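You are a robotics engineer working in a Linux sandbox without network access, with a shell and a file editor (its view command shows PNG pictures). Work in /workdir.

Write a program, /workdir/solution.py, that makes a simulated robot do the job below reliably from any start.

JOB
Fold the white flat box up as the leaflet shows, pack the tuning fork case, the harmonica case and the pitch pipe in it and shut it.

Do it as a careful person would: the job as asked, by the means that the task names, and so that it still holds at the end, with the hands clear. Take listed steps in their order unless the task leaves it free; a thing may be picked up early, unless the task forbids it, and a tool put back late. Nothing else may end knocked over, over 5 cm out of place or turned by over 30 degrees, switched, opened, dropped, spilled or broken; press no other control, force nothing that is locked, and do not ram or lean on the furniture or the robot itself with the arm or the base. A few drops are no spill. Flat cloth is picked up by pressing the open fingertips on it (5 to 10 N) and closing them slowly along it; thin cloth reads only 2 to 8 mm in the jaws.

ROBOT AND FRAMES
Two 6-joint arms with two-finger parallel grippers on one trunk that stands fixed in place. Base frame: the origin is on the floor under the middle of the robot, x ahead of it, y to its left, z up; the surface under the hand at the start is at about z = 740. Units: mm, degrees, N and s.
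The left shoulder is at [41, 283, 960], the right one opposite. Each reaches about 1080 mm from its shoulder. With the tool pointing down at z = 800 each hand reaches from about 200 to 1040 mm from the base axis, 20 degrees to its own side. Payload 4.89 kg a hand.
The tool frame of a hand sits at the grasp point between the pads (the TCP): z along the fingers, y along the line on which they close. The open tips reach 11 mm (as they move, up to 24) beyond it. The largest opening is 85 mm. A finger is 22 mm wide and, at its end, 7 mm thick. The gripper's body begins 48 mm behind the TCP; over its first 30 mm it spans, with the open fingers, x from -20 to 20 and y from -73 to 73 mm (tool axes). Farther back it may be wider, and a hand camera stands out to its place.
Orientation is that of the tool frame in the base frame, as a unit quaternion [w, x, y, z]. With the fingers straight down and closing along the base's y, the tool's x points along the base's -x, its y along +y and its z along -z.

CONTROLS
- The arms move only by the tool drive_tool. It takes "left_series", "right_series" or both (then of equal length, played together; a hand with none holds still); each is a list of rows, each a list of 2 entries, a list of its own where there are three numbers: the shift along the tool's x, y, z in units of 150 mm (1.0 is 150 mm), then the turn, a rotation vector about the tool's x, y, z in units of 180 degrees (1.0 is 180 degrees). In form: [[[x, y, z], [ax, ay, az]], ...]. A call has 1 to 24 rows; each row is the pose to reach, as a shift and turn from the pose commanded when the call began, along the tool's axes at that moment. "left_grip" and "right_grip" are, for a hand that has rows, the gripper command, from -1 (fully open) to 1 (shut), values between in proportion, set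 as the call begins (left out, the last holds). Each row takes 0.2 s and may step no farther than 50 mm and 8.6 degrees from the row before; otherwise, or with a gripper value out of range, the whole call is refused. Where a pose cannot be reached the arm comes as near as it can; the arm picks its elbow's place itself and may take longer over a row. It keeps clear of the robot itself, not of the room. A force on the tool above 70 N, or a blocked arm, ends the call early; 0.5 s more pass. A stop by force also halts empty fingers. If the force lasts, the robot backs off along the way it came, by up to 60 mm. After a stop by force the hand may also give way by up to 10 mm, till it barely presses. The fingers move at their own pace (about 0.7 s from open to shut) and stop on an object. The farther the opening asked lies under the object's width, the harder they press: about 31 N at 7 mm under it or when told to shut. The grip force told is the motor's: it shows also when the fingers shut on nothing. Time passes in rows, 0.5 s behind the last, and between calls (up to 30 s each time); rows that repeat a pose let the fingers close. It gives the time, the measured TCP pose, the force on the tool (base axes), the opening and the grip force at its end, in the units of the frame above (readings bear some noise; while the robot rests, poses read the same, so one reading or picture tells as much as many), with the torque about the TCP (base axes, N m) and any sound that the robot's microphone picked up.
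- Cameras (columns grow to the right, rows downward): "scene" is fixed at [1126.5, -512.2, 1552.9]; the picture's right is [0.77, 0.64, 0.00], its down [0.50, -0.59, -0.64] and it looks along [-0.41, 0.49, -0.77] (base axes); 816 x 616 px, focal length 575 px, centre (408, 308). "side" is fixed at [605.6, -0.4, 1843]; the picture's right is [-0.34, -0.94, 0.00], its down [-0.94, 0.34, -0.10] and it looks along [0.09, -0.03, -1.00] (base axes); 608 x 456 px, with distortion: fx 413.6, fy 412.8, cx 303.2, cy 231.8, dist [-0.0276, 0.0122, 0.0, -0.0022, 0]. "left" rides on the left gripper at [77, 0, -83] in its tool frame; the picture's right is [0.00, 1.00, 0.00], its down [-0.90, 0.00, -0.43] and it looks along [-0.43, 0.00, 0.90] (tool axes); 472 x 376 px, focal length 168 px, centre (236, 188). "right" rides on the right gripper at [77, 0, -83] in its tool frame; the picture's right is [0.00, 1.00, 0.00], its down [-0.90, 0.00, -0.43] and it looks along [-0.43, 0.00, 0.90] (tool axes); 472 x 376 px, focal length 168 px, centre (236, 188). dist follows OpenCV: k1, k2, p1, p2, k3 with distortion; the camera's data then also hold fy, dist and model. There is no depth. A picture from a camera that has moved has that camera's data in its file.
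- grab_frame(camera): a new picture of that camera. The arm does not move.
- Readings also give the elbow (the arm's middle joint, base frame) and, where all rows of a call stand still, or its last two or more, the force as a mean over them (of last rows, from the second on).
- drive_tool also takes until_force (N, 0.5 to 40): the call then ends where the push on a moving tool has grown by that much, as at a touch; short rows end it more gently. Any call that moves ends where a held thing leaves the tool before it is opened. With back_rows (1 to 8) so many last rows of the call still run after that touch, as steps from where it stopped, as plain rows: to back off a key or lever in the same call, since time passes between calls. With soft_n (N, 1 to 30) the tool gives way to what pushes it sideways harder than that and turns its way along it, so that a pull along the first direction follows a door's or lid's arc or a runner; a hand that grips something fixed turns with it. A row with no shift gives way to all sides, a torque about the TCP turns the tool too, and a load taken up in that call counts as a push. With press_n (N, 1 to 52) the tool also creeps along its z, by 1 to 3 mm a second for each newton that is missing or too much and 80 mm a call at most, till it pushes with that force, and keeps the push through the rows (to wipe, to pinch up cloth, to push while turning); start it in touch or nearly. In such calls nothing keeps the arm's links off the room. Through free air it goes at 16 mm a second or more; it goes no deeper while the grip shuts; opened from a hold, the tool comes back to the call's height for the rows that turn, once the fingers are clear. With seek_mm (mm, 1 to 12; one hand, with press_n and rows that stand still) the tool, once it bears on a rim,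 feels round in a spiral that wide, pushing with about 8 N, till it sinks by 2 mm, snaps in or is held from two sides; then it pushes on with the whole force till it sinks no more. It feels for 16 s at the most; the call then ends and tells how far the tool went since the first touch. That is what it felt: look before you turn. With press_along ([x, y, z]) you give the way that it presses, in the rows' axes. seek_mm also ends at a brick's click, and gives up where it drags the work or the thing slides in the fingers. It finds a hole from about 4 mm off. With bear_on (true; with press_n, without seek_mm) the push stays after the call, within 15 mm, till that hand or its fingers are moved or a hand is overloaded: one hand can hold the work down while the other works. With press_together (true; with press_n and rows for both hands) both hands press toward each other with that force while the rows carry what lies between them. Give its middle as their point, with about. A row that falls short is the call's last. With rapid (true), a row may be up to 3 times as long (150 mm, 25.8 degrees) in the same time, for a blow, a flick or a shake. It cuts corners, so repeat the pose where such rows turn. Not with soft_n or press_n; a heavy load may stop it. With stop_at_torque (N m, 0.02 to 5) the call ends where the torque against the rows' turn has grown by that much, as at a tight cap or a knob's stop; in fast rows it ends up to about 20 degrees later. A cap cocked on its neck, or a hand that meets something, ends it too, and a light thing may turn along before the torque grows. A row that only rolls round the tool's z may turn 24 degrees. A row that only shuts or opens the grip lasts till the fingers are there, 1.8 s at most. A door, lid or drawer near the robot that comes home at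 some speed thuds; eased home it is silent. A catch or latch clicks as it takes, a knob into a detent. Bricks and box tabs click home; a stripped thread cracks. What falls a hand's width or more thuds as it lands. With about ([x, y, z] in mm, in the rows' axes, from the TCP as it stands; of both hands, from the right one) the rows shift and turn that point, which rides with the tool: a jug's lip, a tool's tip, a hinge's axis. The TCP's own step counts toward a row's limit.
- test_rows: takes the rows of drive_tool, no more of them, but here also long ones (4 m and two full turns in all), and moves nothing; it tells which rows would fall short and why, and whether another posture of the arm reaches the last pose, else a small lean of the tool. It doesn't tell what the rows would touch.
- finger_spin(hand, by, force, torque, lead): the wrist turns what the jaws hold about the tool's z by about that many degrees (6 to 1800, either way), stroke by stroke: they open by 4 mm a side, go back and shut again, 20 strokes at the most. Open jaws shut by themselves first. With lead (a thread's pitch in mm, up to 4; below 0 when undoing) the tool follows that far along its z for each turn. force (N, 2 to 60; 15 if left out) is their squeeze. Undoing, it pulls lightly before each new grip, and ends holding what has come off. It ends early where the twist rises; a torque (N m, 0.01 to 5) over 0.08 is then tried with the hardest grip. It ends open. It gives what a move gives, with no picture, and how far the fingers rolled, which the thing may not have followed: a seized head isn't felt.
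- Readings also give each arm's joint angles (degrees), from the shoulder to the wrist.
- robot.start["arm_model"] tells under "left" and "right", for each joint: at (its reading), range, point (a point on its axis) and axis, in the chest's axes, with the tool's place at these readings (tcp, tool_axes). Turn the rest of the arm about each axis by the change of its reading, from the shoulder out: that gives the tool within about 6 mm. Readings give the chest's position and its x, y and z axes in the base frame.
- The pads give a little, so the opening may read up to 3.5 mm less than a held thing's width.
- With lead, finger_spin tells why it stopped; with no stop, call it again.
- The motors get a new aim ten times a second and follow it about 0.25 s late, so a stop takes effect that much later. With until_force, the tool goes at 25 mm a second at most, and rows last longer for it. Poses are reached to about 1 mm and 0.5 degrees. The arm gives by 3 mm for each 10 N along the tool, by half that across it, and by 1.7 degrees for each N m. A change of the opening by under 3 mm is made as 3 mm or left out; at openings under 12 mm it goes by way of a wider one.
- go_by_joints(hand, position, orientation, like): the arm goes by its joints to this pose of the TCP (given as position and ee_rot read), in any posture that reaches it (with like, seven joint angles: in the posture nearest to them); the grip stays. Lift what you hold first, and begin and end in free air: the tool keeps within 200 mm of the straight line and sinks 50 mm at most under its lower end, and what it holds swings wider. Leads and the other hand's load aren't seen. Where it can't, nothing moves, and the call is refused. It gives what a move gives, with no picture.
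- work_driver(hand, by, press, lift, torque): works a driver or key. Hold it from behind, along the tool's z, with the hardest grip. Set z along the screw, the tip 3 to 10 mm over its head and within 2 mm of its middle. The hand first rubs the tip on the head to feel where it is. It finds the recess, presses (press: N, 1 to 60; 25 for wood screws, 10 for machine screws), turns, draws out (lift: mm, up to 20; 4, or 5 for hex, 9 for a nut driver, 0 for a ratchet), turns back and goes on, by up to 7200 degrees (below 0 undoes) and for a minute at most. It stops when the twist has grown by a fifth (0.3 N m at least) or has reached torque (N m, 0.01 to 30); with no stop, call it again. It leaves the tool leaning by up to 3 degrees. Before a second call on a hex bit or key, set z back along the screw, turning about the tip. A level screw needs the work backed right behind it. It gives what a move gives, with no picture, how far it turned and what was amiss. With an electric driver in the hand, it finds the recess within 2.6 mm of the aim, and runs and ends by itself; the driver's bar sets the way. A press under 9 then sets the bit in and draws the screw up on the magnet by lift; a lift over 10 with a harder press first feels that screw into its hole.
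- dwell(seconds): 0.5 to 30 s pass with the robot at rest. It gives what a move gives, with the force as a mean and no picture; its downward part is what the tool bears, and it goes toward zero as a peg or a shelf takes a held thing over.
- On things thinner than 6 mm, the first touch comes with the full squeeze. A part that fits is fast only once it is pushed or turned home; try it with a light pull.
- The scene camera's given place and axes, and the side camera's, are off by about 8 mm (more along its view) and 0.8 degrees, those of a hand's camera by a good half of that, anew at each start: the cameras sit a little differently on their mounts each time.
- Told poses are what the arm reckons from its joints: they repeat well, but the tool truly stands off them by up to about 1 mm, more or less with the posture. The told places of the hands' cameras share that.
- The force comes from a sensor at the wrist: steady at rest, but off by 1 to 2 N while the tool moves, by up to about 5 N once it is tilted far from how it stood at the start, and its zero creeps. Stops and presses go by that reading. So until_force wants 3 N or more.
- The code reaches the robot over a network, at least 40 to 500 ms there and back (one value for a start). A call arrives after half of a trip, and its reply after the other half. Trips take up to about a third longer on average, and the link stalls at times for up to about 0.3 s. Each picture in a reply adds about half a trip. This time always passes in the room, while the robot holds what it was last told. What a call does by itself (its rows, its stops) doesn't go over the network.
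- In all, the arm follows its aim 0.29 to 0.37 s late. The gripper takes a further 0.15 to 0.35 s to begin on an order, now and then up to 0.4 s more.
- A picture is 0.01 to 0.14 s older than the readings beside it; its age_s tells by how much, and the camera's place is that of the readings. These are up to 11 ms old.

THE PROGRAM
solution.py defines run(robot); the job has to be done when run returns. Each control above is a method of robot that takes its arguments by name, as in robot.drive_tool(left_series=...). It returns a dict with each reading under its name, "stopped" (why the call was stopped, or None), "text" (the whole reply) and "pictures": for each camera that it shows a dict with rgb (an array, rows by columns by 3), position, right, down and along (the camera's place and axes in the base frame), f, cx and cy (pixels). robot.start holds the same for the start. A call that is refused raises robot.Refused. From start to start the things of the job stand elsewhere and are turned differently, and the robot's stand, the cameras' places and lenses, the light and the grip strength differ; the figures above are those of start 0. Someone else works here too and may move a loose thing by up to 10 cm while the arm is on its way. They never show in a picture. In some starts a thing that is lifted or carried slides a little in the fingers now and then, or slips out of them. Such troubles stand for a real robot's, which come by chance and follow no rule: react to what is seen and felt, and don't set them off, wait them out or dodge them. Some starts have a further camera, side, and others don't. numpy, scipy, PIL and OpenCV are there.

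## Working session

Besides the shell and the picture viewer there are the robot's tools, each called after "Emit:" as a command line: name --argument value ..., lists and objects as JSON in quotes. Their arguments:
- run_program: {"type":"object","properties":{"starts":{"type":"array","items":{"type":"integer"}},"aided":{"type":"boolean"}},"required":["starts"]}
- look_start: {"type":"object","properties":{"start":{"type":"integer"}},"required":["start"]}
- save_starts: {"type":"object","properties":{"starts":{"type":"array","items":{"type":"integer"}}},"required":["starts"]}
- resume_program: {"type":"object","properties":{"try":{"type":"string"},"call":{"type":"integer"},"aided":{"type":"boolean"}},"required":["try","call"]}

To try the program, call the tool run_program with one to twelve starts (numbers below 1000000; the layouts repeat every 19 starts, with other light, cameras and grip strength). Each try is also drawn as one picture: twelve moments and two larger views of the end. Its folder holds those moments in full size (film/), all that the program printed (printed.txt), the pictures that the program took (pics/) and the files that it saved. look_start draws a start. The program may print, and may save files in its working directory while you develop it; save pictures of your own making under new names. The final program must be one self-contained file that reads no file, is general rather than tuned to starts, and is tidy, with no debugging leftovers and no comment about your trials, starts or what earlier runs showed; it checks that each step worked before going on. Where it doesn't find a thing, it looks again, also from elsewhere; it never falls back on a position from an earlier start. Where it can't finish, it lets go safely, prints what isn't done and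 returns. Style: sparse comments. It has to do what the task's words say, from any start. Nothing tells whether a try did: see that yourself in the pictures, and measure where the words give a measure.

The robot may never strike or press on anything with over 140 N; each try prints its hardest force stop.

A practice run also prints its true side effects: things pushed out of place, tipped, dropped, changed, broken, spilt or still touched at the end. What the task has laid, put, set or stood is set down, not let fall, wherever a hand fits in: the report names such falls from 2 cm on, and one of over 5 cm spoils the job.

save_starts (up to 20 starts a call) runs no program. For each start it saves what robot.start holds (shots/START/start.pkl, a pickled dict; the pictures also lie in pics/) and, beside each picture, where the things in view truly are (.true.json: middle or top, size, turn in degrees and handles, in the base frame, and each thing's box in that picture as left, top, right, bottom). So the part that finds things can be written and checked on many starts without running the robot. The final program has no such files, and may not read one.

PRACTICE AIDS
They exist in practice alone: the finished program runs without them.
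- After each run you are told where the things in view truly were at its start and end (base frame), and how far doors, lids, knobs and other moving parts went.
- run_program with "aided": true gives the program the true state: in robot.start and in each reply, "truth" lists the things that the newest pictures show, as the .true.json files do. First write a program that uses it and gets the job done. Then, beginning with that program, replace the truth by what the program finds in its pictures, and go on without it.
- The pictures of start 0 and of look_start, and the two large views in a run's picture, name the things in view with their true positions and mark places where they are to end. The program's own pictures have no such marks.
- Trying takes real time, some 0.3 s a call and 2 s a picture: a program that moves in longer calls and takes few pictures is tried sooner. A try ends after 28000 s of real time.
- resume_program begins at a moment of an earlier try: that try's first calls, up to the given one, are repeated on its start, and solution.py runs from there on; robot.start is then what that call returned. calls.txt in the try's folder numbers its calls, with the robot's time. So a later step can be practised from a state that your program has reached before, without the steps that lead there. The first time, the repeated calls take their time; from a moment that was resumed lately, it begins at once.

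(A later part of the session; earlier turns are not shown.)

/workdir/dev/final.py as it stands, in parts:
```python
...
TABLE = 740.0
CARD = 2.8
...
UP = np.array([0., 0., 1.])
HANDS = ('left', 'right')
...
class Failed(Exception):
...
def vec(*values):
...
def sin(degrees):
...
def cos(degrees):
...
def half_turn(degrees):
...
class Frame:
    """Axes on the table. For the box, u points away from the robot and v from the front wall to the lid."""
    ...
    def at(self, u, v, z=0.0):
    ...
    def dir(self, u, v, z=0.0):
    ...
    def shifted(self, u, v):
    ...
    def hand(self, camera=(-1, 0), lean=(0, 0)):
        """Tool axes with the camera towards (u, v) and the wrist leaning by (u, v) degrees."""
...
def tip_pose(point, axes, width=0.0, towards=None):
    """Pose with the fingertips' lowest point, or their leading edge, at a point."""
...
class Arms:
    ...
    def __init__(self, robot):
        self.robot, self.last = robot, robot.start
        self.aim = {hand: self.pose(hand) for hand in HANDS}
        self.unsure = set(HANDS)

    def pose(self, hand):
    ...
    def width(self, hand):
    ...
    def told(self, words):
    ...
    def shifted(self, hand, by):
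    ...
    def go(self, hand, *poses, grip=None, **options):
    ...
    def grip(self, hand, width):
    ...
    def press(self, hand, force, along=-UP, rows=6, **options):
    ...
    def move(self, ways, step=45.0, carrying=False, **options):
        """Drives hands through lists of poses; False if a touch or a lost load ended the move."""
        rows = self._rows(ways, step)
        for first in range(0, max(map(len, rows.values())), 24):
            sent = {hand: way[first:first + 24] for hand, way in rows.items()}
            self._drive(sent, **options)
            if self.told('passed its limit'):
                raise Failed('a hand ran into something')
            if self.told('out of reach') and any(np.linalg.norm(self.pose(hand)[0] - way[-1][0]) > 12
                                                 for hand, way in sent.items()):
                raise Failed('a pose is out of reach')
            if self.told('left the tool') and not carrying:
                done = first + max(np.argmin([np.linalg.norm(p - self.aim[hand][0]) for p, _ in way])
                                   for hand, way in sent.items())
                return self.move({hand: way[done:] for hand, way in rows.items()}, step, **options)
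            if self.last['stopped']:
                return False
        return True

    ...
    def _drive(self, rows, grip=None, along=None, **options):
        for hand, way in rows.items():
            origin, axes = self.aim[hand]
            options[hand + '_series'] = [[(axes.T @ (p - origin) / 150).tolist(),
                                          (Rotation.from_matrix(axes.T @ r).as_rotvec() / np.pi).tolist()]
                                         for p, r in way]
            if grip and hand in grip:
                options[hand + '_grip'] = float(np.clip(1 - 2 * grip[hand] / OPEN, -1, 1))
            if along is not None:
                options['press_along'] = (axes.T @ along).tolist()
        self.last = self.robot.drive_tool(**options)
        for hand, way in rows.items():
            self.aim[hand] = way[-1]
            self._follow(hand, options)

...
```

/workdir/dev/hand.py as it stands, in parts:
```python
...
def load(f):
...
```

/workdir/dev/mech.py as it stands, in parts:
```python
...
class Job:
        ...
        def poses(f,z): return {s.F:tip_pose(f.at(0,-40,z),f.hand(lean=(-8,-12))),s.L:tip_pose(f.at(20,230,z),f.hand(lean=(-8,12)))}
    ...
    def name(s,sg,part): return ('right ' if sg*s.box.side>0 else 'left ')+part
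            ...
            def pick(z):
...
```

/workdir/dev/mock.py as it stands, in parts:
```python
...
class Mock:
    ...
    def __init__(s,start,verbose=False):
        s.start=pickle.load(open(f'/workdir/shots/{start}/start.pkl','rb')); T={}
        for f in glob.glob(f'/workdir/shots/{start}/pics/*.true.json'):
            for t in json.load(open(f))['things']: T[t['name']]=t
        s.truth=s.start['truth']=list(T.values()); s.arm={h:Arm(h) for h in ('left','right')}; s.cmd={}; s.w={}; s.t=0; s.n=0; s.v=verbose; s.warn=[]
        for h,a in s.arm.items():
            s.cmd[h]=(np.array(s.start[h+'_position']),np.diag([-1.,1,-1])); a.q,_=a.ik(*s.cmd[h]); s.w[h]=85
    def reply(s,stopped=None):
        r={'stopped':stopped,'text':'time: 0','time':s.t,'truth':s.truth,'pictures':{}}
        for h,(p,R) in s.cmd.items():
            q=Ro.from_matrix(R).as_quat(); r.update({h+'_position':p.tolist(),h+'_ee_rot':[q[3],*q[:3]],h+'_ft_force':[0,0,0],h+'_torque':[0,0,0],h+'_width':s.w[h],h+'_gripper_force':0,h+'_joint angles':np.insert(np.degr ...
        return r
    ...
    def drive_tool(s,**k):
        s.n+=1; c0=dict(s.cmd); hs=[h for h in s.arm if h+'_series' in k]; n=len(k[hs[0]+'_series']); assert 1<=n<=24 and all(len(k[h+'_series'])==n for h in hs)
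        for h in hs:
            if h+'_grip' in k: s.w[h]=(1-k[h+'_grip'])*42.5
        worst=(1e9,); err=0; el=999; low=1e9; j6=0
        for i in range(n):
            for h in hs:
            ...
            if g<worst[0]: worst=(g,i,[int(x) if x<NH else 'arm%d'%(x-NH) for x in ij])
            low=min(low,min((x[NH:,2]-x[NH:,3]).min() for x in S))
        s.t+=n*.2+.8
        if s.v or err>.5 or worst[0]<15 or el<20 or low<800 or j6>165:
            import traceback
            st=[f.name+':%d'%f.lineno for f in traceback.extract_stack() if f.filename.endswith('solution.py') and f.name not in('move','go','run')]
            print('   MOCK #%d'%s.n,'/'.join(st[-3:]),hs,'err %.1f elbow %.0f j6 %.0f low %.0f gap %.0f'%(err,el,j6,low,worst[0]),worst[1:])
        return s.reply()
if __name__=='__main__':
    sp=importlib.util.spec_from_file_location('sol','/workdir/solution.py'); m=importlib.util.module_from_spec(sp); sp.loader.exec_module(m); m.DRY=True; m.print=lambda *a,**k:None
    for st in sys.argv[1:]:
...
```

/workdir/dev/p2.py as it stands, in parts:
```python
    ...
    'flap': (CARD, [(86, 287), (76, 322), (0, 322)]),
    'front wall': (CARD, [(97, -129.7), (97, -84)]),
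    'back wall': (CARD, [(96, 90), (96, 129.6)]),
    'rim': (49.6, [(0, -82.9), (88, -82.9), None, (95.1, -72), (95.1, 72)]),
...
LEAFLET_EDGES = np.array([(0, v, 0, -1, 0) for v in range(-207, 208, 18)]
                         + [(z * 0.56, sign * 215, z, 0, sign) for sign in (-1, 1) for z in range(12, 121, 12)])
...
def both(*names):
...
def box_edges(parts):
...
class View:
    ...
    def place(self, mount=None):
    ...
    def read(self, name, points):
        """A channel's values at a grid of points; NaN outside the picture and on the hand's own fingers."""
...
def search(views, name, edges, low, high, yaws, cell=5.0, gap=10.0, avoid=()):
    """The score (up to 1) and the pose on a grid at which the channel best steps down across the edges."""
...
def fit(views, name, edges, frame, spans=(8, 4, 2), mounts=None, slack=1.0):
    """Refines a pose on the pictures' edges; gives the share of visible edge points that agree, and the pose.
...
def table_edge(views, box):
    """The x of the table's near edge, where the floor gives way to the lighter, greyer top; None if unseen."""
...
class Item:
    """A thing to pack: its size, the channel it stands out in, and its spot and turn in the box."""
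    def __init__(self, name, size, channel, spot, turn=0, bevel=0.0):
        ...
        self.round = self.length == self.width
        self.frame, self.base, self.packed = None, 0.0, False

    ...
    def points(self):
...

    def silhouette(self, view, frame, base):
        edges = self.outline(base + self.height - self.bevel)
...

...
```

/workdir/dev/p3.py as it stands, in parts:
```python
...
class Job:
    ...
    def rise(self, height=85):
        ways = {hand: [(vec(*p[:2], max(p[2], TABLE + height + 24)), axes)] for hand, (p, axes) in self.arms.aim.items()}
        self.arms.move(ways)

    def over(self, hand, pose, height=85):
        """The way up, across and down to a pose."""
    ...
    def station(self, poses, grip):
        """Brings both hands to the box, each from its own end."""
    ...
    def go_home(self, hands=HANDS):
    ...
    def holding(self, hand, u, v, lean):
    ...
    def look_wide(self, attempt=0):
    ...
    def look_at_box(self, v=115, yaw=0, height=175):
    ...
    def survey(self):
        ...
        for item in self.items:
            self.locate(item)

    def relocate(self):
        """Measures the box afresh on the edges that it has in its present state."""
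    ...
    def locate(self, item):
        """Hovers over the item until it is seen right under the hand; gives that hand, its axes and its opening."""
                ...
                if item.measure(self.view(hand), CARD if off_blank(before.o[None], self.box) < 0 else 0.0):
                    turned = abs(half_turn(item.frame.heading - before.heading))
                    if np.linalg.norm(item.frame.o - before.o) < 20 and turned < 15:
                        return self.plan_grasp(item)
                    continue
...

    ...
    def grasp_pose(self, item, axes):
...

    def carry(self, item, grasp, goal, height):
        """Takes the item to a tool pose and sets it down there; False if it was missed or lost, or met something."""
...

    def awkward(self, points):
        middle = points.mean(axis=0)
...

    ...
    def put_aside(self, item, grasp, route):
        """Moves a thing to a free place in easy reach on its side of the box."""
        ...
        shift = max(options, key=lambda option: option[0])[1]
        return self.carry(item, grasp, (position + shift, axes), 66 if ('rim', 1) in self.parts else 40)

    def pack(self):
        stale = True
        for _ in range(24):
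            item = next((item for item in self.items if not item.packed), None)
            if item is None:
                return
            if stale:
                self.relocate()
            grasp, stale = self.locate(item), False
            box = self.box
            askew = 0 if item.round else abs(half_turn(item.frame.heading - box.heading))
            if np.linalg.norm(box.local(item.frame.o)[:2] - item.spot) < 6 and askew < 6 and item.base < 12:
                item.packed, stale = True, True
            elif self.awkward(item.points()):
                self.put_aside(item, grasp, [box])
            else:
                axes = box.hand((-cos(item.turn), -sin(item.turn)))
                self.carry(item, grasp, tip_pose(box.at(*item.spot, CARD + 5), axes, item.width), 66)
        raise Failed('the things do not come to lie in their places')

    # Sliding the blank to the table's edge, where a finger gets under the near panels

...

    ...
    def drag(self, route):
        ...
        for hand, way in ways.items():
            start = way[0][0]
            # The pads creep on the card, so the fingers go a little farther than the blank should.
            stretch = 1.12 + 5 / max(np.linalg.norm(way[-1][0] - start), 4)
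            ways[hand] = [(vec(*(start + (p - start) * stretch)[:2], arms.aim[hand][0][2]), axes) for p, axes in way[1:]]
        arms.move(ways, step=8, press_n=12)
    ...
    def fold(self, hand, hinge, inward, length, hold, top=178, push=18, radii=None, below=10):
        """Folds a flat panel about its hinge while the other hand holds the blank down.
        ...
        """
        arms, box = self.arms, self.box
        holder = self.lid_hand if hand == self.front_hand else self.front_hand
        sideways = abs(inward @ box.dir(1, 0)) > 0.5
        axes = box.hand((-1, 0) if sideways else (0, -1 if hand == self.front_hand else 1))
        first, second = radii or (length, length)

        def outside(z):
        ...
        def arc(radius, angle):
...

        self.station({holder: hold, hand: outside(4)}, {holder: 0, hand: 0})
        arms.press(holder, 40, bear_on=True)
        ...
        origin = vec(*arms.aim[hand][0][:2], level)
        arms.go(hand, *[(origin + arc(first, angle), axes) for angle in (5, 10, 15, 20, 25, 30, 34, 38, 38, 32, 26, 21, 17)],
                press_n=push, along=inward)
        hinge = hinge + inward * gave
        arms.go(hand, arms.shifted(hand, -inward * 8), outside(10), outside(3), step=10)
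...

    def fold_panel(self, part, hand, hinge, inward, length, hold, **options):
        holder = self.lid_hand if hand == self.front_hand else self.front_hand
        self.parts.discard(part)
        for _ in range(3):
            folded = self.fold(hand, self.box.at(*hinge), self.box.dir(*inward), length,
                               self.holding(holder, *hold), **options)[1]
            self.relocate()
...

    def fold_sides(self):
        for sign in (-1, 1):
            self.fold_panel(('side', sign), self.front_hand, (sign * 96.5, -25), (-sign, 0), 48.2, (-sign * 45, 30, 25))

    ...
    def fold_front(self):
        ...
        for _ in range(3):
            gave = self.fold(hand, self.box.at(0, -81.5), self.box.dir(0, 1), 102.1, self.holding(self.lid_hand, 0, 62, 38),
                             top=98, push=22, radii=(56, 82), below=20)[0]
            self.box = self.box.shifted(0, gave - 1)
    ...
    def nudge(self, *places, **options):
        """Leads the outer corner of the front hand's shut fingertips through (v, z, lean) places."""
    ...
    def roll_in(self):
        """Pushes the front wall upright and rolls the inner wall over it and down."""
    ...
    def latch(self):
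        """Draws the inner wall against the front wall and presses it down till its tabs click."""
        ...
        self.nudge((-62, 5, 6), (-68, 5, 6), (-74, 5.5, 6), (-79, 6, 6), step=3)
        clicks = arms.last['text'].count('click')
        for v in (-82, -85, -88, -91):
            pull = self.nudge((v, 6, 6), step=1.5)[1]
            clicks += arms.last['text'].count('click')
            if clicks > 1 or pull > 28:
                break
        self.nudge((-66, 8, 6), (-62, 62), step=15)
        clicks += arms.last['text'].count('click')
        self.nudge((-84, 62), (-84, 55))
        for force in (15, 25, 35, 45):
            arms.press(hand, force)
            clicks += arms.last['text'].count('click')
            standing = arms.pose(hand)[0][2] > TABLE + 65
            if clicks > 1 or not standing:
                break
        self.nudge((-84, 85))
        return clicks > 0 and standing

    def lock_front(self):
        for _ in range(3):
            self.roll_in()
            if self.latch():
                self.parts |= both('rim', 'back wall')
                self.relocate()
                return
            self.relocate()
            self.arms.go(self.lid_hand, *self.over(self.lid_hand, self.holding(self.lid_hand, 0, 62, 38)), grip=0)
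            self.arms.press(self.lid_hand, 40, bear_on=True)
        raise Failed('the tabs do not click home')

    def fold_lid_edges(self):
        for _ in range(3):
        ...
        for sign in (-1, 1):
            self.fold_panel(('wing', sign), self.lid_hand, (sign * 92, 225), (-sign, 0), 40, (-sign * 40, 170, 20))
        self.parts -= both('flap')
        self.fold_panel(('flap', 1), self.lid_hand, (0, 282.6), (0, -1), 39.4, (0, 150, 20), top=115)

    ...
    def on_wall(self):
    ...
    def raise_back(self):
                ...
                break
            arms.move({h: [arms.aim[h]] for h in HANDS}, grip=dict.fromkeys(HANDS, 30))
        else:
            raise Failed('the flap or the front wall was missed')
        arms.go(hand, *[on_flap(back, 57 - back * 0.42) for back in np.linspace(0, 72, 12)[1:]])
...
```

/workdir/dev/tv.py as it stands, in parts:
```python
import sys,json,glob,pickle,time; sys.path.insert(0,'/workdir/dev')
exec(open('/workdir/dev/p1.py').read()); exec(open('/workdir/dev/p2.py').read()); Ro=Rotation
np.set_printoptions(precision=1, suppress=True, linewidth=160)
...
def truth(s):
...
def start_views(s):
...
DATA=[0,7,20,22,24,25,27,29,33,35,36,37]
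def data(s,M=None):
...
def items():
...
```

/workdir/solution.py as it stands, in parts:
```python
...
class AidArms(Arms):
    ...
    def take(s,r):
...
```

```bash
cd /workdir; python3 - <<'E'
def sub(f,*pairs):
    s=open(f).read()
    for a,b in pairs:
        assert s.count(a)==1,(f,a,s.count(a)); s=s.replace(a,b)
    open(f,'w').write(s)
sub('dev/p1.py',
("        self.unsure = set(HANDS)\n","        self.unsure, self.clicks = set(HANDS), 0\n"),
("""            if self.told('passed its limit'):
""","""            if self.last['stopped'] and not (self.told('as much as was asked') or self.told('left the tool')):
"""),
("""        self.last = self.robot.drive_tool(**options)
""","""        self.last = self.robot.drive_tool(**options)
        self.clicks += self.last['text'].count('click')
"""))
sub('dev/p2.py',
("    'front wall': (CARD, [(97, -129.7), (97, -84)]),\n",""),
("self.frame, self.base, self.packed = None, 0.0, False","self.frame, self.base, self.sure = None, 0.0, False"),
("""    def silhouette(self""","""    def is_at(self, frame, distance, angle):
        turned = 0 if self.round else abs(half_turn(self.frame.heading - frame.heading))
        return np.linalg.norm(self.frame.o - frame.o) < distance and turned < angle

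    def is_packed(self, box):
        return self.sure and self.base < 12 and self.is_at(box.shifted(*self.spot), 6, 6)

    def silhouette(self"""))
s=open('dev/p3.py').read()
def cut(a,b): i=s.index(a); return s[i:s.index(b,i)]
sub('dev/p3.py',
("""        ways = {hand: [(vec(*p[:2], max(p[2], TABLE + height + 24)), axes)] for hand, (p, axes) in self.arms.aim.items()}
        self.arms.move(ways)
""","""        self.arms.move({hand: self.over(hand, pose, height)[:1] for hand, pose in self.arms.aim.items()})
"""),
("""                    turned = abs(half_turn(item.frame.heading - before.heading))
                    if np.linalg.norm(item.frame.o - before.o) < 20 and turned < 15:
""","""                    item.sure = item.is_at(before, 20, 15)
                    if item.sure:
"""),
(cut("    def carry(","    def awkward"),'''    def take(self, item, hand, axes, opening):
        """Grips the item, also if it has come to lie on its side; False if it was missed."""
        arms, position = self.arms, self.grasp_pose(item, axes)[0]
        hover = position - axes[:, 2] * 70, axes
        arms.go(hand, hover, (position - axes[:, 2] * 32, axes), step=25, grip=opening)
        arms.go(hand, (position, axes), step=5, until_force=6)
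        if arms.grip(hand, item.width - 8) < item.width - 4:
            arms.grip(hand, item.height - 8)
        if item.height - 4 < arms.width(hand) < item.width + 8:
            return True
        arms.grip(hand, opening)
        arms.go(hand, hover, step=25)
        return False

    def bring(self, hand, pose, height):
        """Carries the load to a pose and lowers it till it touches; False if it slipped out on the way."""
        arms, (position, axes), width = self.arms, pose, self.arms.width(hand)
        if arms.go(hand, *self.over(hand, (position + UP * 30, axes), height), step=30, carrying=True):
            arms.go(hand, (position - UP * 8, axes), step=3, until_force=8, carrying=True)
        return not arms.told('left the tool') and arms.width(hand) > width - 4

    def carry(self, item, grasp, goal, height):
        """Moves the item to a tool pose, or back if something is in its way there, and notes where to look for it."""
        arms, hand, item.sure = self.arms, grasp[0], False
        if not self.take(item, *grasp):
            return
        self.carrier, pick = hand, arms.pose(hand)
        held = self.bring(hand, goal, height + item.base)
        if held and arms.pose(hand)[0][2] > goal[0][2] + 10 and item.base < 7:
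            held = self.bring(hand, pick, height)
            for other in self.items:
                other.sure = False
        position, axes = arms.pose(hand)
        x, y, _ = axes @ pick[1].T @ item.frame.dir(1, 0)
        item.frame = Frame(position + axes @ pick[1].T @ (item.frame.o - pick[0]), np.degrees(np.arctan2(y, x)))
        item.base, self.carrier = 0.0, None
        if held:
            arms.grip(hand, arms.width(hand) + 7)
            arms.go(hand, arms.shifted(hand, -axes[:, 2] * 75), step=30)
        else:
            arms.go(hand, self.over(hand, arms.aim[hand], 75)[0])

'''),
("        return self.carry(item, grasp, (position + shift","        self.carry(item, grasp, (position + shift"),
(cut("    def pack(","    # Sliding"),'''    def pack(self):
        self.relocate()
        for _ in range(24):
            box = self.box
            item = next((item for item in self.items if not item.is_packed(box)), None)
            if item is None:
                return
            grasp = self.locate(item)
            if item.is_packed(box):
                self.relocate()
            elif self.awkward(item.points()):
                self.put_aside(item, grasp, [box])
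            else:
                axes = box.hand((-cos(item.turn), -sin(item.turn)))
                self.carry(item, grasp, tip_pose(box.at(*item.spot, CARD + 5), axes, item.width), 66)
        raise Failed('the things do not come to lie in their places')

'''),
("""            self.locate(item)
        return not any(""","""            self.locate(item)
            self.go_home()
        return not any("""),
("""            start = way[0][0]
""","""            start, z = way[0][0], arms.aim[hand][0][2]
"""),
("stretch)[:2], arms.aim[hand][0][2]), axes)","stretch)[:2], z), axes)"),
("""        arms.go(hand, *[(origin + arc(first, angle), axes) for angle in (5, 10, 15, 20, 25, 30, 34, 38, 38, 32, 26, 21, 17)],
                press_n=push, along=inward)
""","""        angles = 5, 10, 15, 20, 25, 30, 34, 38, 38, 32, 26, 21, 17
        arms.go(hand, *[(origin + arc(first, angle), axes) for angle in angles], press_n=push, along=inward)
"""),
("""            gave = self.fold(hand, self.box.at(0, -81.5), self.box.dir(0, 1), 102.1, self.holding(self.lid_hand, 0, 62, 38),
""","""            gave = self.fold(hand, (0, -81.5), (0, 1), 102.1, (0, 62, 38),
"""),
("""        arms, box = self.arms, self.box
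        holder = self.lid_hand if hand == self.front_hand else self.front_hand
        sideways = abs(inward @ box.dir(1, 0)) > 0.5
        axes = box.hand((-1, 0) if sideways else (0, -1 if hand == self.front_hand else 1))
""","""        arms, box = self.arms, self.box
        holder = self.lid_hand if hand == self.front_hand else self.front_hand
        axes = box.hand((-1, 0) if inward[0] else (0, -inward[1]))
        hinge, inward = box.at(*hinge), box.dir(*inward)
"""),
("self.station({holder: hold, hand: outside(4)}","self.station({holder: self.holding(holder, *hold), hand: outside(4)}"),
(cut("    def fold_panel(","    def fold_sides"),'''    def fold_panel(self, name, *panel, **options):
        for _ in range(3):
            folded = self.fold(*panel, **options)[1]
            self.relocate()
            if folded:
                return
        raise Failed(f'{name} does not come up')

'''),
("            self.fold_panel(('side', sign), self","            self.parts.remove(('side', sign))\n            self.fold_panel('a side', self"),
("            self.fold_panel(('wing', sign), self","            self.parts.remove(('wing', sign))\n            self.fold_panel('a wing', self"),
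("self.fold_panel(('flap', 1), self","self.fold_panel('the flap', self"),
(cut("        clicks = arms.last['text'].count('click')\n","    def fold_lid_edges"),'''        for v in (-82, -85, -88, -91):
            if self.nudge((v, 6, 6), step=1.5)[1] > 28 or arms.clicks > 1:
                break
        self.nudge((-66, 8, 6), (-62, 62), step=15)
        self.nudge((-84, 62), (-84, 55))
        for force in (15, 25, 35, 45):
            arms.press(hand, force)
            standing = arms.pose(hand)[0][2] > TABLE + 65
            if arms.clicks > 1 or not standing:
                break
        self.nudge((-84, 85))
        return standing

    def lock_front(self):
        arms, holder = self.arms, self.lid_hand
        arms.clicks = 0
        for clicks in (2, 2, 1):
            self.roll_in()
            if self.latch() and arms.clicks >= clicks:
                self.parts |= both('rim', 'back wall')
                self.relocate()
                return
            self.relocate()
            arms.go(holder, *self.over(holder, self.holding(holder, 0, 62, 38)), grip=0)
            arms.press(holder, 40, bear_on=True)
        raise Failed('the tabs do not click home')

'''),
("""        for _ in range(3):
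            self.relocate()
            self.station({holder: self.on_wall()""","""        for _ in range(3):
            self.station({holder: self.on_wall()"""),
("""grip=dict.fromkeys(HANDS, 30))
""","""grip=dict.fromkeys(HANDS, 30))
            self.relocate()
"""))
E
cat > dev/b.sh <<'E'
#!/bin/bash
cd /workdir; cat dev/p1.py dev/p2.py dev/p3.py > dev/final.py; cat dev/final.py "$@" > solution.py
E
cat > dev/mockhook.py <<'E'

import json,glob,pickle
LAY=pickle.load(open('/workdir/dev/lay.pkl','rb'))
def _survey(s):
    c,a,s.edge,lf,T=LAY[s.arms.robot.k%19]; s.box=Frame(c,half_turn(a),1 if abs(a)<90 else -1); s.leaflet=Frame(*lf)
    s.look_wide()
    for yaw in (80,-55,0): s.look_at_box(60,yaw)
    s.front_hand,s.lid_hand=('right','left')[::s.box.side]; s.arms.robot.job=s
    for it in s.items: it.frame=Frame(*T[it.name])
    for it in s.items: s.locate(it)
Job.survey=_survey; Job.view=lambda s,h:None; Job.relocate=lambda s:s.look_at_box(); Job.shows=lambda *a:0; Item.measure=lambda *a:True
Job.things_stayed=lambda s:s.look_wide(); Job.is_shut=lambda s:bool(s.look_at_box(0,0,260))
_fold=Job.fold; Job.fold=lambda s,*a,**k:(_fold(s,*a,**k)[0]*0+1,True)
_carry=Job.carry
def carry(s,it,g,goal,h):
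    a=it.frame.o[:2].round(); _carry(s,it,g,goal,h); print('  ',it.name[:4],a,'->',it.frame.o[:2].round(),'open',g[2]-it.width,'cam %.0f'%np.degrees(np.arctan2(-g[1][1,0],-g[1][0,0])),end=';')
Job.carry=carry
_drag=Job.drag
def drag(s,r): print('   drag',r[0].o[:2].round(),r[-1].o[:2].round(),end=';'); _drag(s,r)
Job.drag=drag
E
python3 - <<'E'
exec(open('/workdir/dev/tv.py').read())
P=json.load(open('/workdir/dev/poses.json')); cal=pickle.load(open('/workdir/dev/cal.pkl','rb')); L={}
EDGE={0:600,1:600,2:450,3:550,4:500,5:500,6:450,7:550,8:550,9:500,10:450,11:450,12:500,13:500,14:500,15:550,16:550,17:600,18:450}
for s in range(19):
    c,a=P[str(s)]; T=truth(s); k=[d for d in DATA if d%19==s]
    if k: D,V,M=data(k[0],cal[k[0]][0]); V=[V[q,h] for q in ('A','B1','B2','B3') for h in HANDS]; e=table_edge(V,Frame(*cal[k[0]][1:]))
    else: V,M=start_views(s); fit(V,'light',box_edges(both('front','side','wing','flap')),Frame(c,np.degrees(a)),(14,8,4),M); e=table_edge(V,Frame(c,np.degrees(a)))
    sc,lf=search(V,'light',LEAFLET_EDGES,(EDGE[s]+280,-400),(1200,400),range(-30,31,3))
    print(s,e and round(e),'%.2f'%sc,lf.o[:2],lf.heading,end=' | ')
    L[s]=(c,np.degrees(a),EDGE[s],(lf.o,lf.heading),{i.name:(T[i.name]['centre'],T[i.name]['yaw']) for i in items()})
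pickle.dump(L,open('/workdir/dev/lay.pkl','wb'))
E
python3 - <<'E'
s=open('/workdir/dev/mock.py').read()
s=s.replace("s.start=pickle","s.k=start; s.job=None; s.text=''; s.start=pickle").replace("'text':'time: 0'","'text':s.text").replace("h+'_width':s.w[h]","h+'_width':9.6 if s.w[h]<1 else s.w[h]+8*(round(s.w[h]) in (22,26,46))")
s=s.replace("s.n+=1; c0=dict","s.text='click, click' if k.get('press_n')==15 else ''; s.n+=1; c0=dict")
s=s.replace("j6=0\n","j6=0; lf=999\n").replace("            low=min(","            if s.job and i%2==(n-1)%2:\n                B=s.job.leaflet.place(s.body); X=np.vstack(S); X=X[X[:,0]>s.job.leaflet.o[0]-150]\n                if len(X): lf=min(lf,(np.linalg.norm(B[::3,None]-X[:,:3],axis=2)-X[:,3]).min())\n            low=min(")
s=s.replace("or j6>165:","or j6>165 or lf<20:").replace("gap %.0f'%(err,el,j6,low,worst[0])","gap %.0f leaflet %.0f'%(err,el,j6,low,worst[0],lf)").replace("not in('move','go','run')","not in('move','go','run','_drive','<lambda>')")
s=s.replace("m.DRY=True; m.print=lambda *a,**k:None","Mock.body=m.LEAFLET_BODY")
open('/workdir/dev/mock.py','w').write(s)
E
dev/b.sh dev/mockhook.py; (python3 dev/mock.py 0 1 2 3 4 5 6 7 8 > /tmp/a.txt 2>&1 & python3 dev/mock.py 9 10 11 12 13 14 15 16 17 18 > /tmp/b.txt 2>&1; wait); cat /tmp/a.txt /tmp/b.txt | cut -c1-520
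```

```text
0 600 0.95 [1045.  -30.] 0 | 1 602 0.79 [1045.   10.] 15 | 2 448 0.94 [855.   0.] 0 | 3 551 0.93 [995.  35.] 0 | 4 500 0.17 [ 890. -140.] -27 | 5 503 0.99 [ 995. -145.] 6 | 6 451 0.99 [845. 150.] -9 | 7 552 1.00 [1030.   80.] -6 | 8 551 0.93 [995.  85.] 9 | 9 503 0.30 [980. 200.] 6 | 10 452 0.96 [900.  75.] 15 | 11 448 0.40 [885. -40.] -6 | 12 502 0.49 [905. 105.] 12 | 13 501 0.31 [980. -55.] 6 | 14 501 0.94 [950. -60.] -12 | 15 552 0.18 [960. -35.] 3 | 16 551 1.00 [985. -30.] -6 | 17 601 0.90 [1040. -195.] 6 | 18 452 1.00 [935. 100.] 0 | start 0
   pitc [ 667. -214.] -> [ 685. -300.] open 26 cam -0;   drag [808. -11.] [703. -20.];   tuni [805. 409.] -> [689.  31.] open 26 cam 58;   harm [ 864. -349.] -> [672. -47.] open 26 cam -27;   pitc [ 685. -300.] -> [757. -19.] open 26 cam -0;The box is folded, packed and shut.
 time 463 calls 227
start 1
   drag [793. -28.] [703. -60.];   tuni [794. 371.] -> [689.  -9.] open 26 cam -77;   harm [ 737. -357.] -> [672. -87.] open 26 cam -7;   pitc [1031. -286.] -> [ 865. -300.] open 26 cam -0;   pitc [ 865. -300.] -> [757. -59.] open 26 cam -0;The box is folded, packed and shut.
 time 462 calls 224
start 2
   drag [616.  74.] [553.  70.];   tuni [705. 345.] -> [539.  19.] open 26 cam -13;   harm [ 853. -453.] -> [ 755. -450.] open 26 cam -4;   harm [ 755. -450.] -> [522.  97.] open 26 cam -4;   pitc [ 597. -407.] -> [607.  69.] open 26 cam 0;The box is folded, packed and shut.
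 time 459 calls 225
start 3
   harm [ 746. -302.] -> [ 715. -360.] open 26 cam 59;   drag [706. -64.] [653. -60.];   tuni [860. 430.] -> [639.  -9.] open 26 cam -72;   harm [ 715. -360.] -> [622. -87.] open 26 cam 59;   pitc [ 854. -306.] -> [707. -59.] open 26 cam -0;The box is folded, packed and shut.
 time 465 calls 227
start 4
   drag [ 682. -114.] [ 603. -110.];   tuni [608. 295.] -> [589. -59.] open 26 cam 20;   harm [ 605. -416.] -> [ 572. -137.] open 26 cam 25;   MOCK #176 carry:1204/carry:735/take:715 ['right'] err 0.0 elbow 79 j6 24 low 895 gap 436 leaflet 19 (0, ['arm32', 'arm32'])
   MOCK #177 carry:1204/carry:735/take:716 ['right'] err 0.0 elbow 80 j6 24 low 863 gap 436 leaflet 16 (0, ['arm32', 'arm32'])
   MOCK #178 carry:735/take:717/grip:128 ['right'] err 0.0 elbow 81 j6 24 low 863 gap 436 leaflet 16 (0, ['arm32', 'arm32'])
   pitc [ 792. -398.] -> [ 665. -390.] open 26 cam 15;   pitc [ 665. -390.] -> [ 657. -109.] open 26 cam 0;The box is folded, packed and shut.
 time 453 calls 224
start 5
   tuni [601. 315.] -> [605. 420.] open 26 cam -63;   drag [784. 138.] [603. 110.];   tuni [605. 420.] -> [589.  59.] open 26 cam -63;   harm [ 644. -291.] -> [572. 137.] open 26 cam 29;   pitc [ 845. -280.] -> [657. 109.] open 26 cam -0;The box is folded, packed and shut.
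 time 475 calls 230
start 6
   drag [642. 105.] [553. -10.];   tuni [675. 518.] -> [539.  41.] open 26 cam -69;   harm [ 618. -307.] -> [522. -37.] open 26 cam 22;   pitc [ 906. -155.] -> [ 675. -285.] open 26 cam 45;   pitc [ 675. -285.] -> [607.  -9.] open 26 cam -0;The box is folded, packed and shut.
 time 461 calls 224
start 7
   pitc [ 659. -227.] -> [ 655. -285.] open 26 cam -0;   drag [736.  -9.] [653. -10.];   tuni [824. 396.] -> [639.  41.] open 26 cam -8;   harm [ 831. -275.] -> [622. -37.] open 26 cam 70;   pitc [ 655. -285.] -> [707.  -9.] open 26 cam 0;The box is folded, packed and shut.
 time 463 calls 227
start 8
   drag [752.  59.] [653. -10.];   tuni [702. 476.] -> [639.  41.] open 26 cam -24;   harm [ 621. -311.] -> [622. -37.] open 26 cam 69;   pitc [ 931. -316.] -> [ 875. -315.] open 26 cam 0;   pitc [ 875. -315.] -> [707.  -9.] open 26 cam 0;The box is folded, packed and shut.
 time 459 calls 224
start 9
   pitc [ 562. -186.] -> [ 585. -285.] open 26 cam 0;   drag [789.  48.] [603. -10.];   tuni [644. 455.] -> [589.  41.] open 26 cam -6;   harm [ 750. -268.] -> [572. -37.] open 26 cam -18;   pitc [ 585. -285.] -> [657.  -9.] open 26 cam -0;The box is folded, packed and shut.
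 time 464 calls 228
start 10
   drag [649. -17.] [553. -20.];   tuni [699. 382.] -> [539.  31.] open 26 cam -61;   harm [ 569. -386.] -> [522. -47.] open 26 cam 49;   pitc [ 712. -326.] -> [607. -19.] open 26 cam 0;The box is folded, packed and shut.
 time 443 calls 216
start 11
   drag [626. -86.] [553. -90.];   tuni [589. 314.] -> [539. -39.] open 26 cam 24;   harm [ 631. -410.] -> [ 522. -117.] open 26 cam -2;   pitc [ 814. -390.] -> [ 755. -390.] open 26 cam 0;   pitc [ 755. -390.] -> [607. -89.] open 26 cam -0;The box is folded, packed and shut.
 time 452 calls 224
start 12
   drag [651.  56.] [603.  70.];   tuni [744. 345.] -> [589.  19.] open 26 cam 2;   harm [ 672. -348.] -> [572.  97.] open 26 cam -60;   pitc [ 783. -339.] -> [657.  69.] open 26 cam 0;The box is folded, packed and shut.
 time 443 calls 216
start 13
   drag [755. -45.] [603. -30.];   tuni [769. 392.] -> [589.  21.] open 26 cam 80;   harm [ 716. -313.] -> [572. -57.] open 26 cam -62;   pitc [ 832. -331.] -> [657. -29.] open 26 cam -0;The box is folded, packed and shut.
 time 443 calls 215
start 14
   drag [ 728. -148.] [ 603. -110.];   tuni [697. 410.] -> [589. -59.] open 26 cam -81;   harm [ 692. -453.] -> [ 572. -137.] open 26 cam -82;   pitc [ 859. -472.] -> [ 765. -450.] open 26 cam 0;   pitc [ 765. -450.] -> [ 657. -109.] open 26 cam 0;The box is folded, packed and shut.
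 time 466 calls 225
start 15
   drag [747. -39.] [653. -40.];   tuni [679. 365.] -> [639.  11.] open 26 cam -30;   harm [ 703. -301.] -> [622. -67.] open 26 cam 4;   pitc [ 877. -372.] -> [707. -39.] open 26 cam 0;The box is folded, packed and shut.
 time 437 calls 215
start 16
   drag [692.  88.] [653.  90.];   tuni [834. 394.] -> [639.  39.] open 26 cam -66;   harm [ 972. -353.] -> [ 695. -360.] open 26 cam 76;   harm [ 695. -360.] -> [622. 117.] open 26 cam 76;   pitc [ 803. -354.] -> [707.  89.] open 26 cam 0;The box is folded, packed and shut.
 time 467 calls 225
start 17
   tuni [830. 258.] -> [825. 285.] open 26 cam -8;   harm [ 712. -384.] -> [ 685. -420.] open 26 cam 68;   drag [ 838. -138.] [ 703. -110.];   MOCK #89 fold_ears:947/fold_ear:931 ['left'] err 11.1 elbow 2 j6 69 low 861 gap 37 leaflet 119 (1, [7, 9])
   MOCK #90 fold_ears:947/fold_ear:933 ['left'] err 0.0 elbow 16 j6 71 low 861 gap 41 leaflet 120 (12, [20, 9])
   tuni [825. 285.] -> [689. -59.] open 26 cam -8;   harm [ 685. -420.] -> [ 672. -137.] open 26 cam 68;   pitc [ 805. -430.] -> [ 757. -109.] open 26 cam 0;The box is folded, packed and shut.
 time 490 calls 240
start 18
   harm [ 620. -300.] -> [ 615. -330.] open 26 cam -79;   drag [621. 124.] [553. 110.];   tuni [794. 427.] -> [539.  59.] open 26 cam -64;   harm [ 615. -330.] -> [522. 137.] open 26 cam -79;   pitc [ 857. -231.] -> [607. 109.] open 26 cam -0;The box is folded, packed and shut.
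 time 475 calls 229
```

```bash
cd /workdir; ls; ls dev; cat dev/b.sh; wc -l dev/p1.py dev/p2.py dev/p3.py; cat dev/p1.py
```

```text
dev
pics
runs
shots
solution.py
start0
aid.py
b.sh
blank.npy
cal.pkl
collect.py
core.py
e1.py
final.py
geo.py
hand.py
items.py
kin.py
l1.png
lay.pkl
lib0.py
m1.png
m2.png
mech.py
mech_v1.py
mock.py
mockhook.py
mont.py
old_pinch_roll.txt
p1.py
p2.py
p3.py
poses.json
rect.py
t1.py
t2.py
t3.py
t4.py
t5.py
t6.py
t7.py
tv.py
v.py
vision.py
#!/bin/bash
cd /workdir; cat dev/p1.py dev/p2.py dev/p3.py > dev/final.py; cat dev/final.py "$@" > solution.py
  198 dev/p1.py
  301 dev/p2.py
  689 dev/p3.py
 1188 total
"""Folds the flat box, packs the three things in it and shuts it, looking with the hand cameras."""
from itertools import product

import cv2
import numpy as np
from scipy.optimize import least_squares
from scipy.spatial.transform import Rotation

TABLE = 740.0
CARD = 2.8
HALF = CARD / 2
OPEN = 85
UP = np.array([0., 0., 1.])
HANDS = ('left', 'right')
OUTWARD = {'left': 1, 'right': -1}
GIVE = np.array([0.15, 0.15, 0.3])


class Failed(Exception):
    pass


def vec(*values):
    return np.array(values, float)


def unit(a):
    return a / np.linalg.norm(a)


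def sin(degrees):
    return np.sin(np.radians(degrees))


def cos(degrees):
    return np.cos(np.radians(degrees))


def half_turn(degrees):
    return (degrees + 90) % 180 - 90


# ---------------------------------------------------------------- poses and motion

class Frame:
    """Axes on the table. For the box, u points away from the robot and v from the front wall to the lid."""

    def __init__(self, xy, heading, side=1):
        self.o = vec(xy[0], xy[1], TABLE)
        self.heading, self.side = heading, side
        self.axes = np.array([[cos(heading), -sin(heading) * side, 0],
                              [sin(heading), cos(heading) * side, 0], [0, 0, 1]])

    def at(self, u, v, z=0.0):
        return self.o + self.axes @ vec(u, v, z)

    def dir(self, u, v, z=0.0):
        return self.axes @ vec(u, v, z)

    def place(self, rows):
        return self.o + rows[:, :3] @ self.axes.T

    def local(self, points):
        return (points - self.o) @ self.axes

    def shifted(self, u, v):
        return Frame(self.at(u, v), self.heading, self.side)

    def hand(self, camera=(-1, 0), lean=(0, 0)):
        """Tool axes with the camera towards (u, v) and the wrist leaning by (u, v) degrees."""
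        z = -unit(self.dir(*np.tan(np.radians(lean)), 1))
        y = unit(np.cross(z, self.dir(*camera)))
        return np.column_stack([np.cross(y, z), y, z])


BASE = Frame((0, 0), 0)


def tip_reach(width):
    """How far the fingertips reach beyond the TCP at an opening."""
    return np.sqrt(57.1 ** 2 - (width / 2 - 4.9) ** 2) * 0.95 - 29.85


def tip_pose(point, axes, width=0.0, towards=None):
    """Pose with the fingertips' lowest point, or their leading edge, at a point."""
    corners = np.array([[x, y, 0] for x in (-11, 11) for y in (-width / 2 - 7, width / 2 + 7)]) @ axes.T
    position = point - axes[:, 2] * tip_reach(width) - UP * corners[:, 2].min()
    if towards is not None:
        position = position - towards * (corners @ towards).max()
    return position, axes


def corner_pose(point, axes, normal, width=0.0, sides=(-7, 7)):
    """Pose with one edge of a fingertip on a face through the point."""
    corners = np.array([[x, y, tip_reach(width)] for x in (-11, 11) for y in sides]) @ axes.T
    depth = corners @ normal
    return point - corners[depth < depth.min() + 0.01].mean(axis=0), axes


class Arms:
    """Absolute poses on top of drive_tool's relative rows."""

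    def __init__(self, robot):
        self.robot, self.last = robot, robot.start
        self.aim = {hand: self.pose(hand) for hand in HANDS}
        self.unsure, self.clicks = set(HANDS), 0

    def pose(self, hand):
        w, x, y, z = self.last[hand + '_ee_rot']
        return vec(*self.last[hand + '_position']), Rotation.from_quat([x, y, z, w]).as_matrix()

    def force(self, hand):
        return vec(*self.last[hand + '_ft_force'])

    def width(self, hand):
        return self.last[hand + '_width']

    def told(self, words):
        return words in self.last['text']

    def shifted(self, hand, by):
        return self.aim[hand][0] + by, self.aim[hand][1]

    def go(self, hand, *poses, grip=None, **options):
        return self.move({hand: poses}, grip=None if grip is None else {hand: grip}, **options)

    def grip(self, hand, width):
        self.go(hand, self.aim[hand], grip=width)
        return self.width(hand)

    def press(self, hand, force, along=-UP, rows=6, **options):
        self.go(hand, *[self.aim[hand]] * rows, press_n=force, along=along, **options)

    def move(self, ways, step=45.0, carrying=False, **options):
        """Drives hands through lists of poses; False if a touch or a lost load ended the move."""
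        rows = self._rows(ways, step)
        for first in range(0, max(map(len, rows.values())), 24):
            sent = {hand: way[first:first + 24] for hand, way in rows.items()}
            self._drive(sent, **options)
            if self.last['stopped'] and not (self.told('as much as was asked') or self.told('left the tool')):
                raise Failed('a hand ran into something')
            if self.told('out of reach') and any(np.linalg.norm(self.pose(hand)[0] - way[-1][0]) > 12
                                                 for hand, way in sent.items()):
                raise Failed('a pose is out of reach')
            if self.told('left the tool') and not carrying:
                done = first + max(np.argmin([np.linalg.norm(p - self.aim[hand][0]) for p, _ in way])
                                   for hand, way in sent.items())
                return self.move({hand: way[done:] for hand, way in rows.items()}, step, **options)
            if self.last['stopped']:
                return False
        return True

    def _rows(self, ways, step):
        rows, before = {hand: [] for hand in ways}, dict(self.aim)
        for i in range(max(map(len, ways.values()))):
            goal = {hand: way[min(i, len(way) - 1)] for hand, way in ways.items()}
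            shift = {hand: goal[hand][0] - before[hand][0] for hand in ways}
            spin = {hand: Rotation.from_matrix(before[hand][1].T @ goal[hand][1]).as_rotvec() for hand in ways}
            count = max(max(np.linalg.norm(shift[hand]) / step, np.degrees(np.linalg.norm(spin[hand])) / 8.4)
                        for hand in ways)
            for t in np.linspace(0, 1, max(1, int(np.ceil(count - 1e-6))) + 1)[1:]:
                for hand in ways:
                    position, axes = before[hand]
                    rows[hand].append((position + shift[hand] * t,
                                       axes @ Rotation.from_rotvec(spin[hand] * t).as_matrix()))
            before.update(goal)
        return rows

    def _drive(self, rows, grip=None, along=None, **options):
        for hand, way in rows.items():
            origin, axes = self.aim[hand]
            options[hand + '_series'] = [[(axes.T @ (p - origin) / 150).tolist(),
                                          (Rotation.from_matrix(axes.T @ r).as_rotvec() / np.pi).tolist()]
                                         for p, r in way]
            if grip and hand in grip:
                options[hand + '_grip'] = float(np.clip(1 - 2 * grip[hand] / OPEN, -1, 1))
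            if along is not None:
                options['press_along'] = (axes.T @ along).tolist()
        self.last = self.robot.drive_tool(**options)
        self.clicks += self.last['text'].count('click')
        for hand, way in rows.items():
            self.aim[hand] = way[-1]
            self._follow(hand, options)

    def _follow(self, hand, options):
        """Stops and presses shift the commanded pose, so it is taken from the readings where they show it."""
        position, axes = self.pose(hand)
        load = axes.T @ self.force(hand)
        halted = self.last['stopped'] or self.told('out of reach')
        if halted or 'press_n' in options:
            self.unsure.add(hand)
        if halted and 'until_force' not in options:
            self.aim[hand] = position, axes
        elif np.linalg.norm(load) < 2:
            self.aim[hand] = position, axes
            self.unsure.discard(hand)
        elif hand in self.unsure:
            self.aim[hand] = position - axes @ (load * GIVE), self.aim[hand][1]
```

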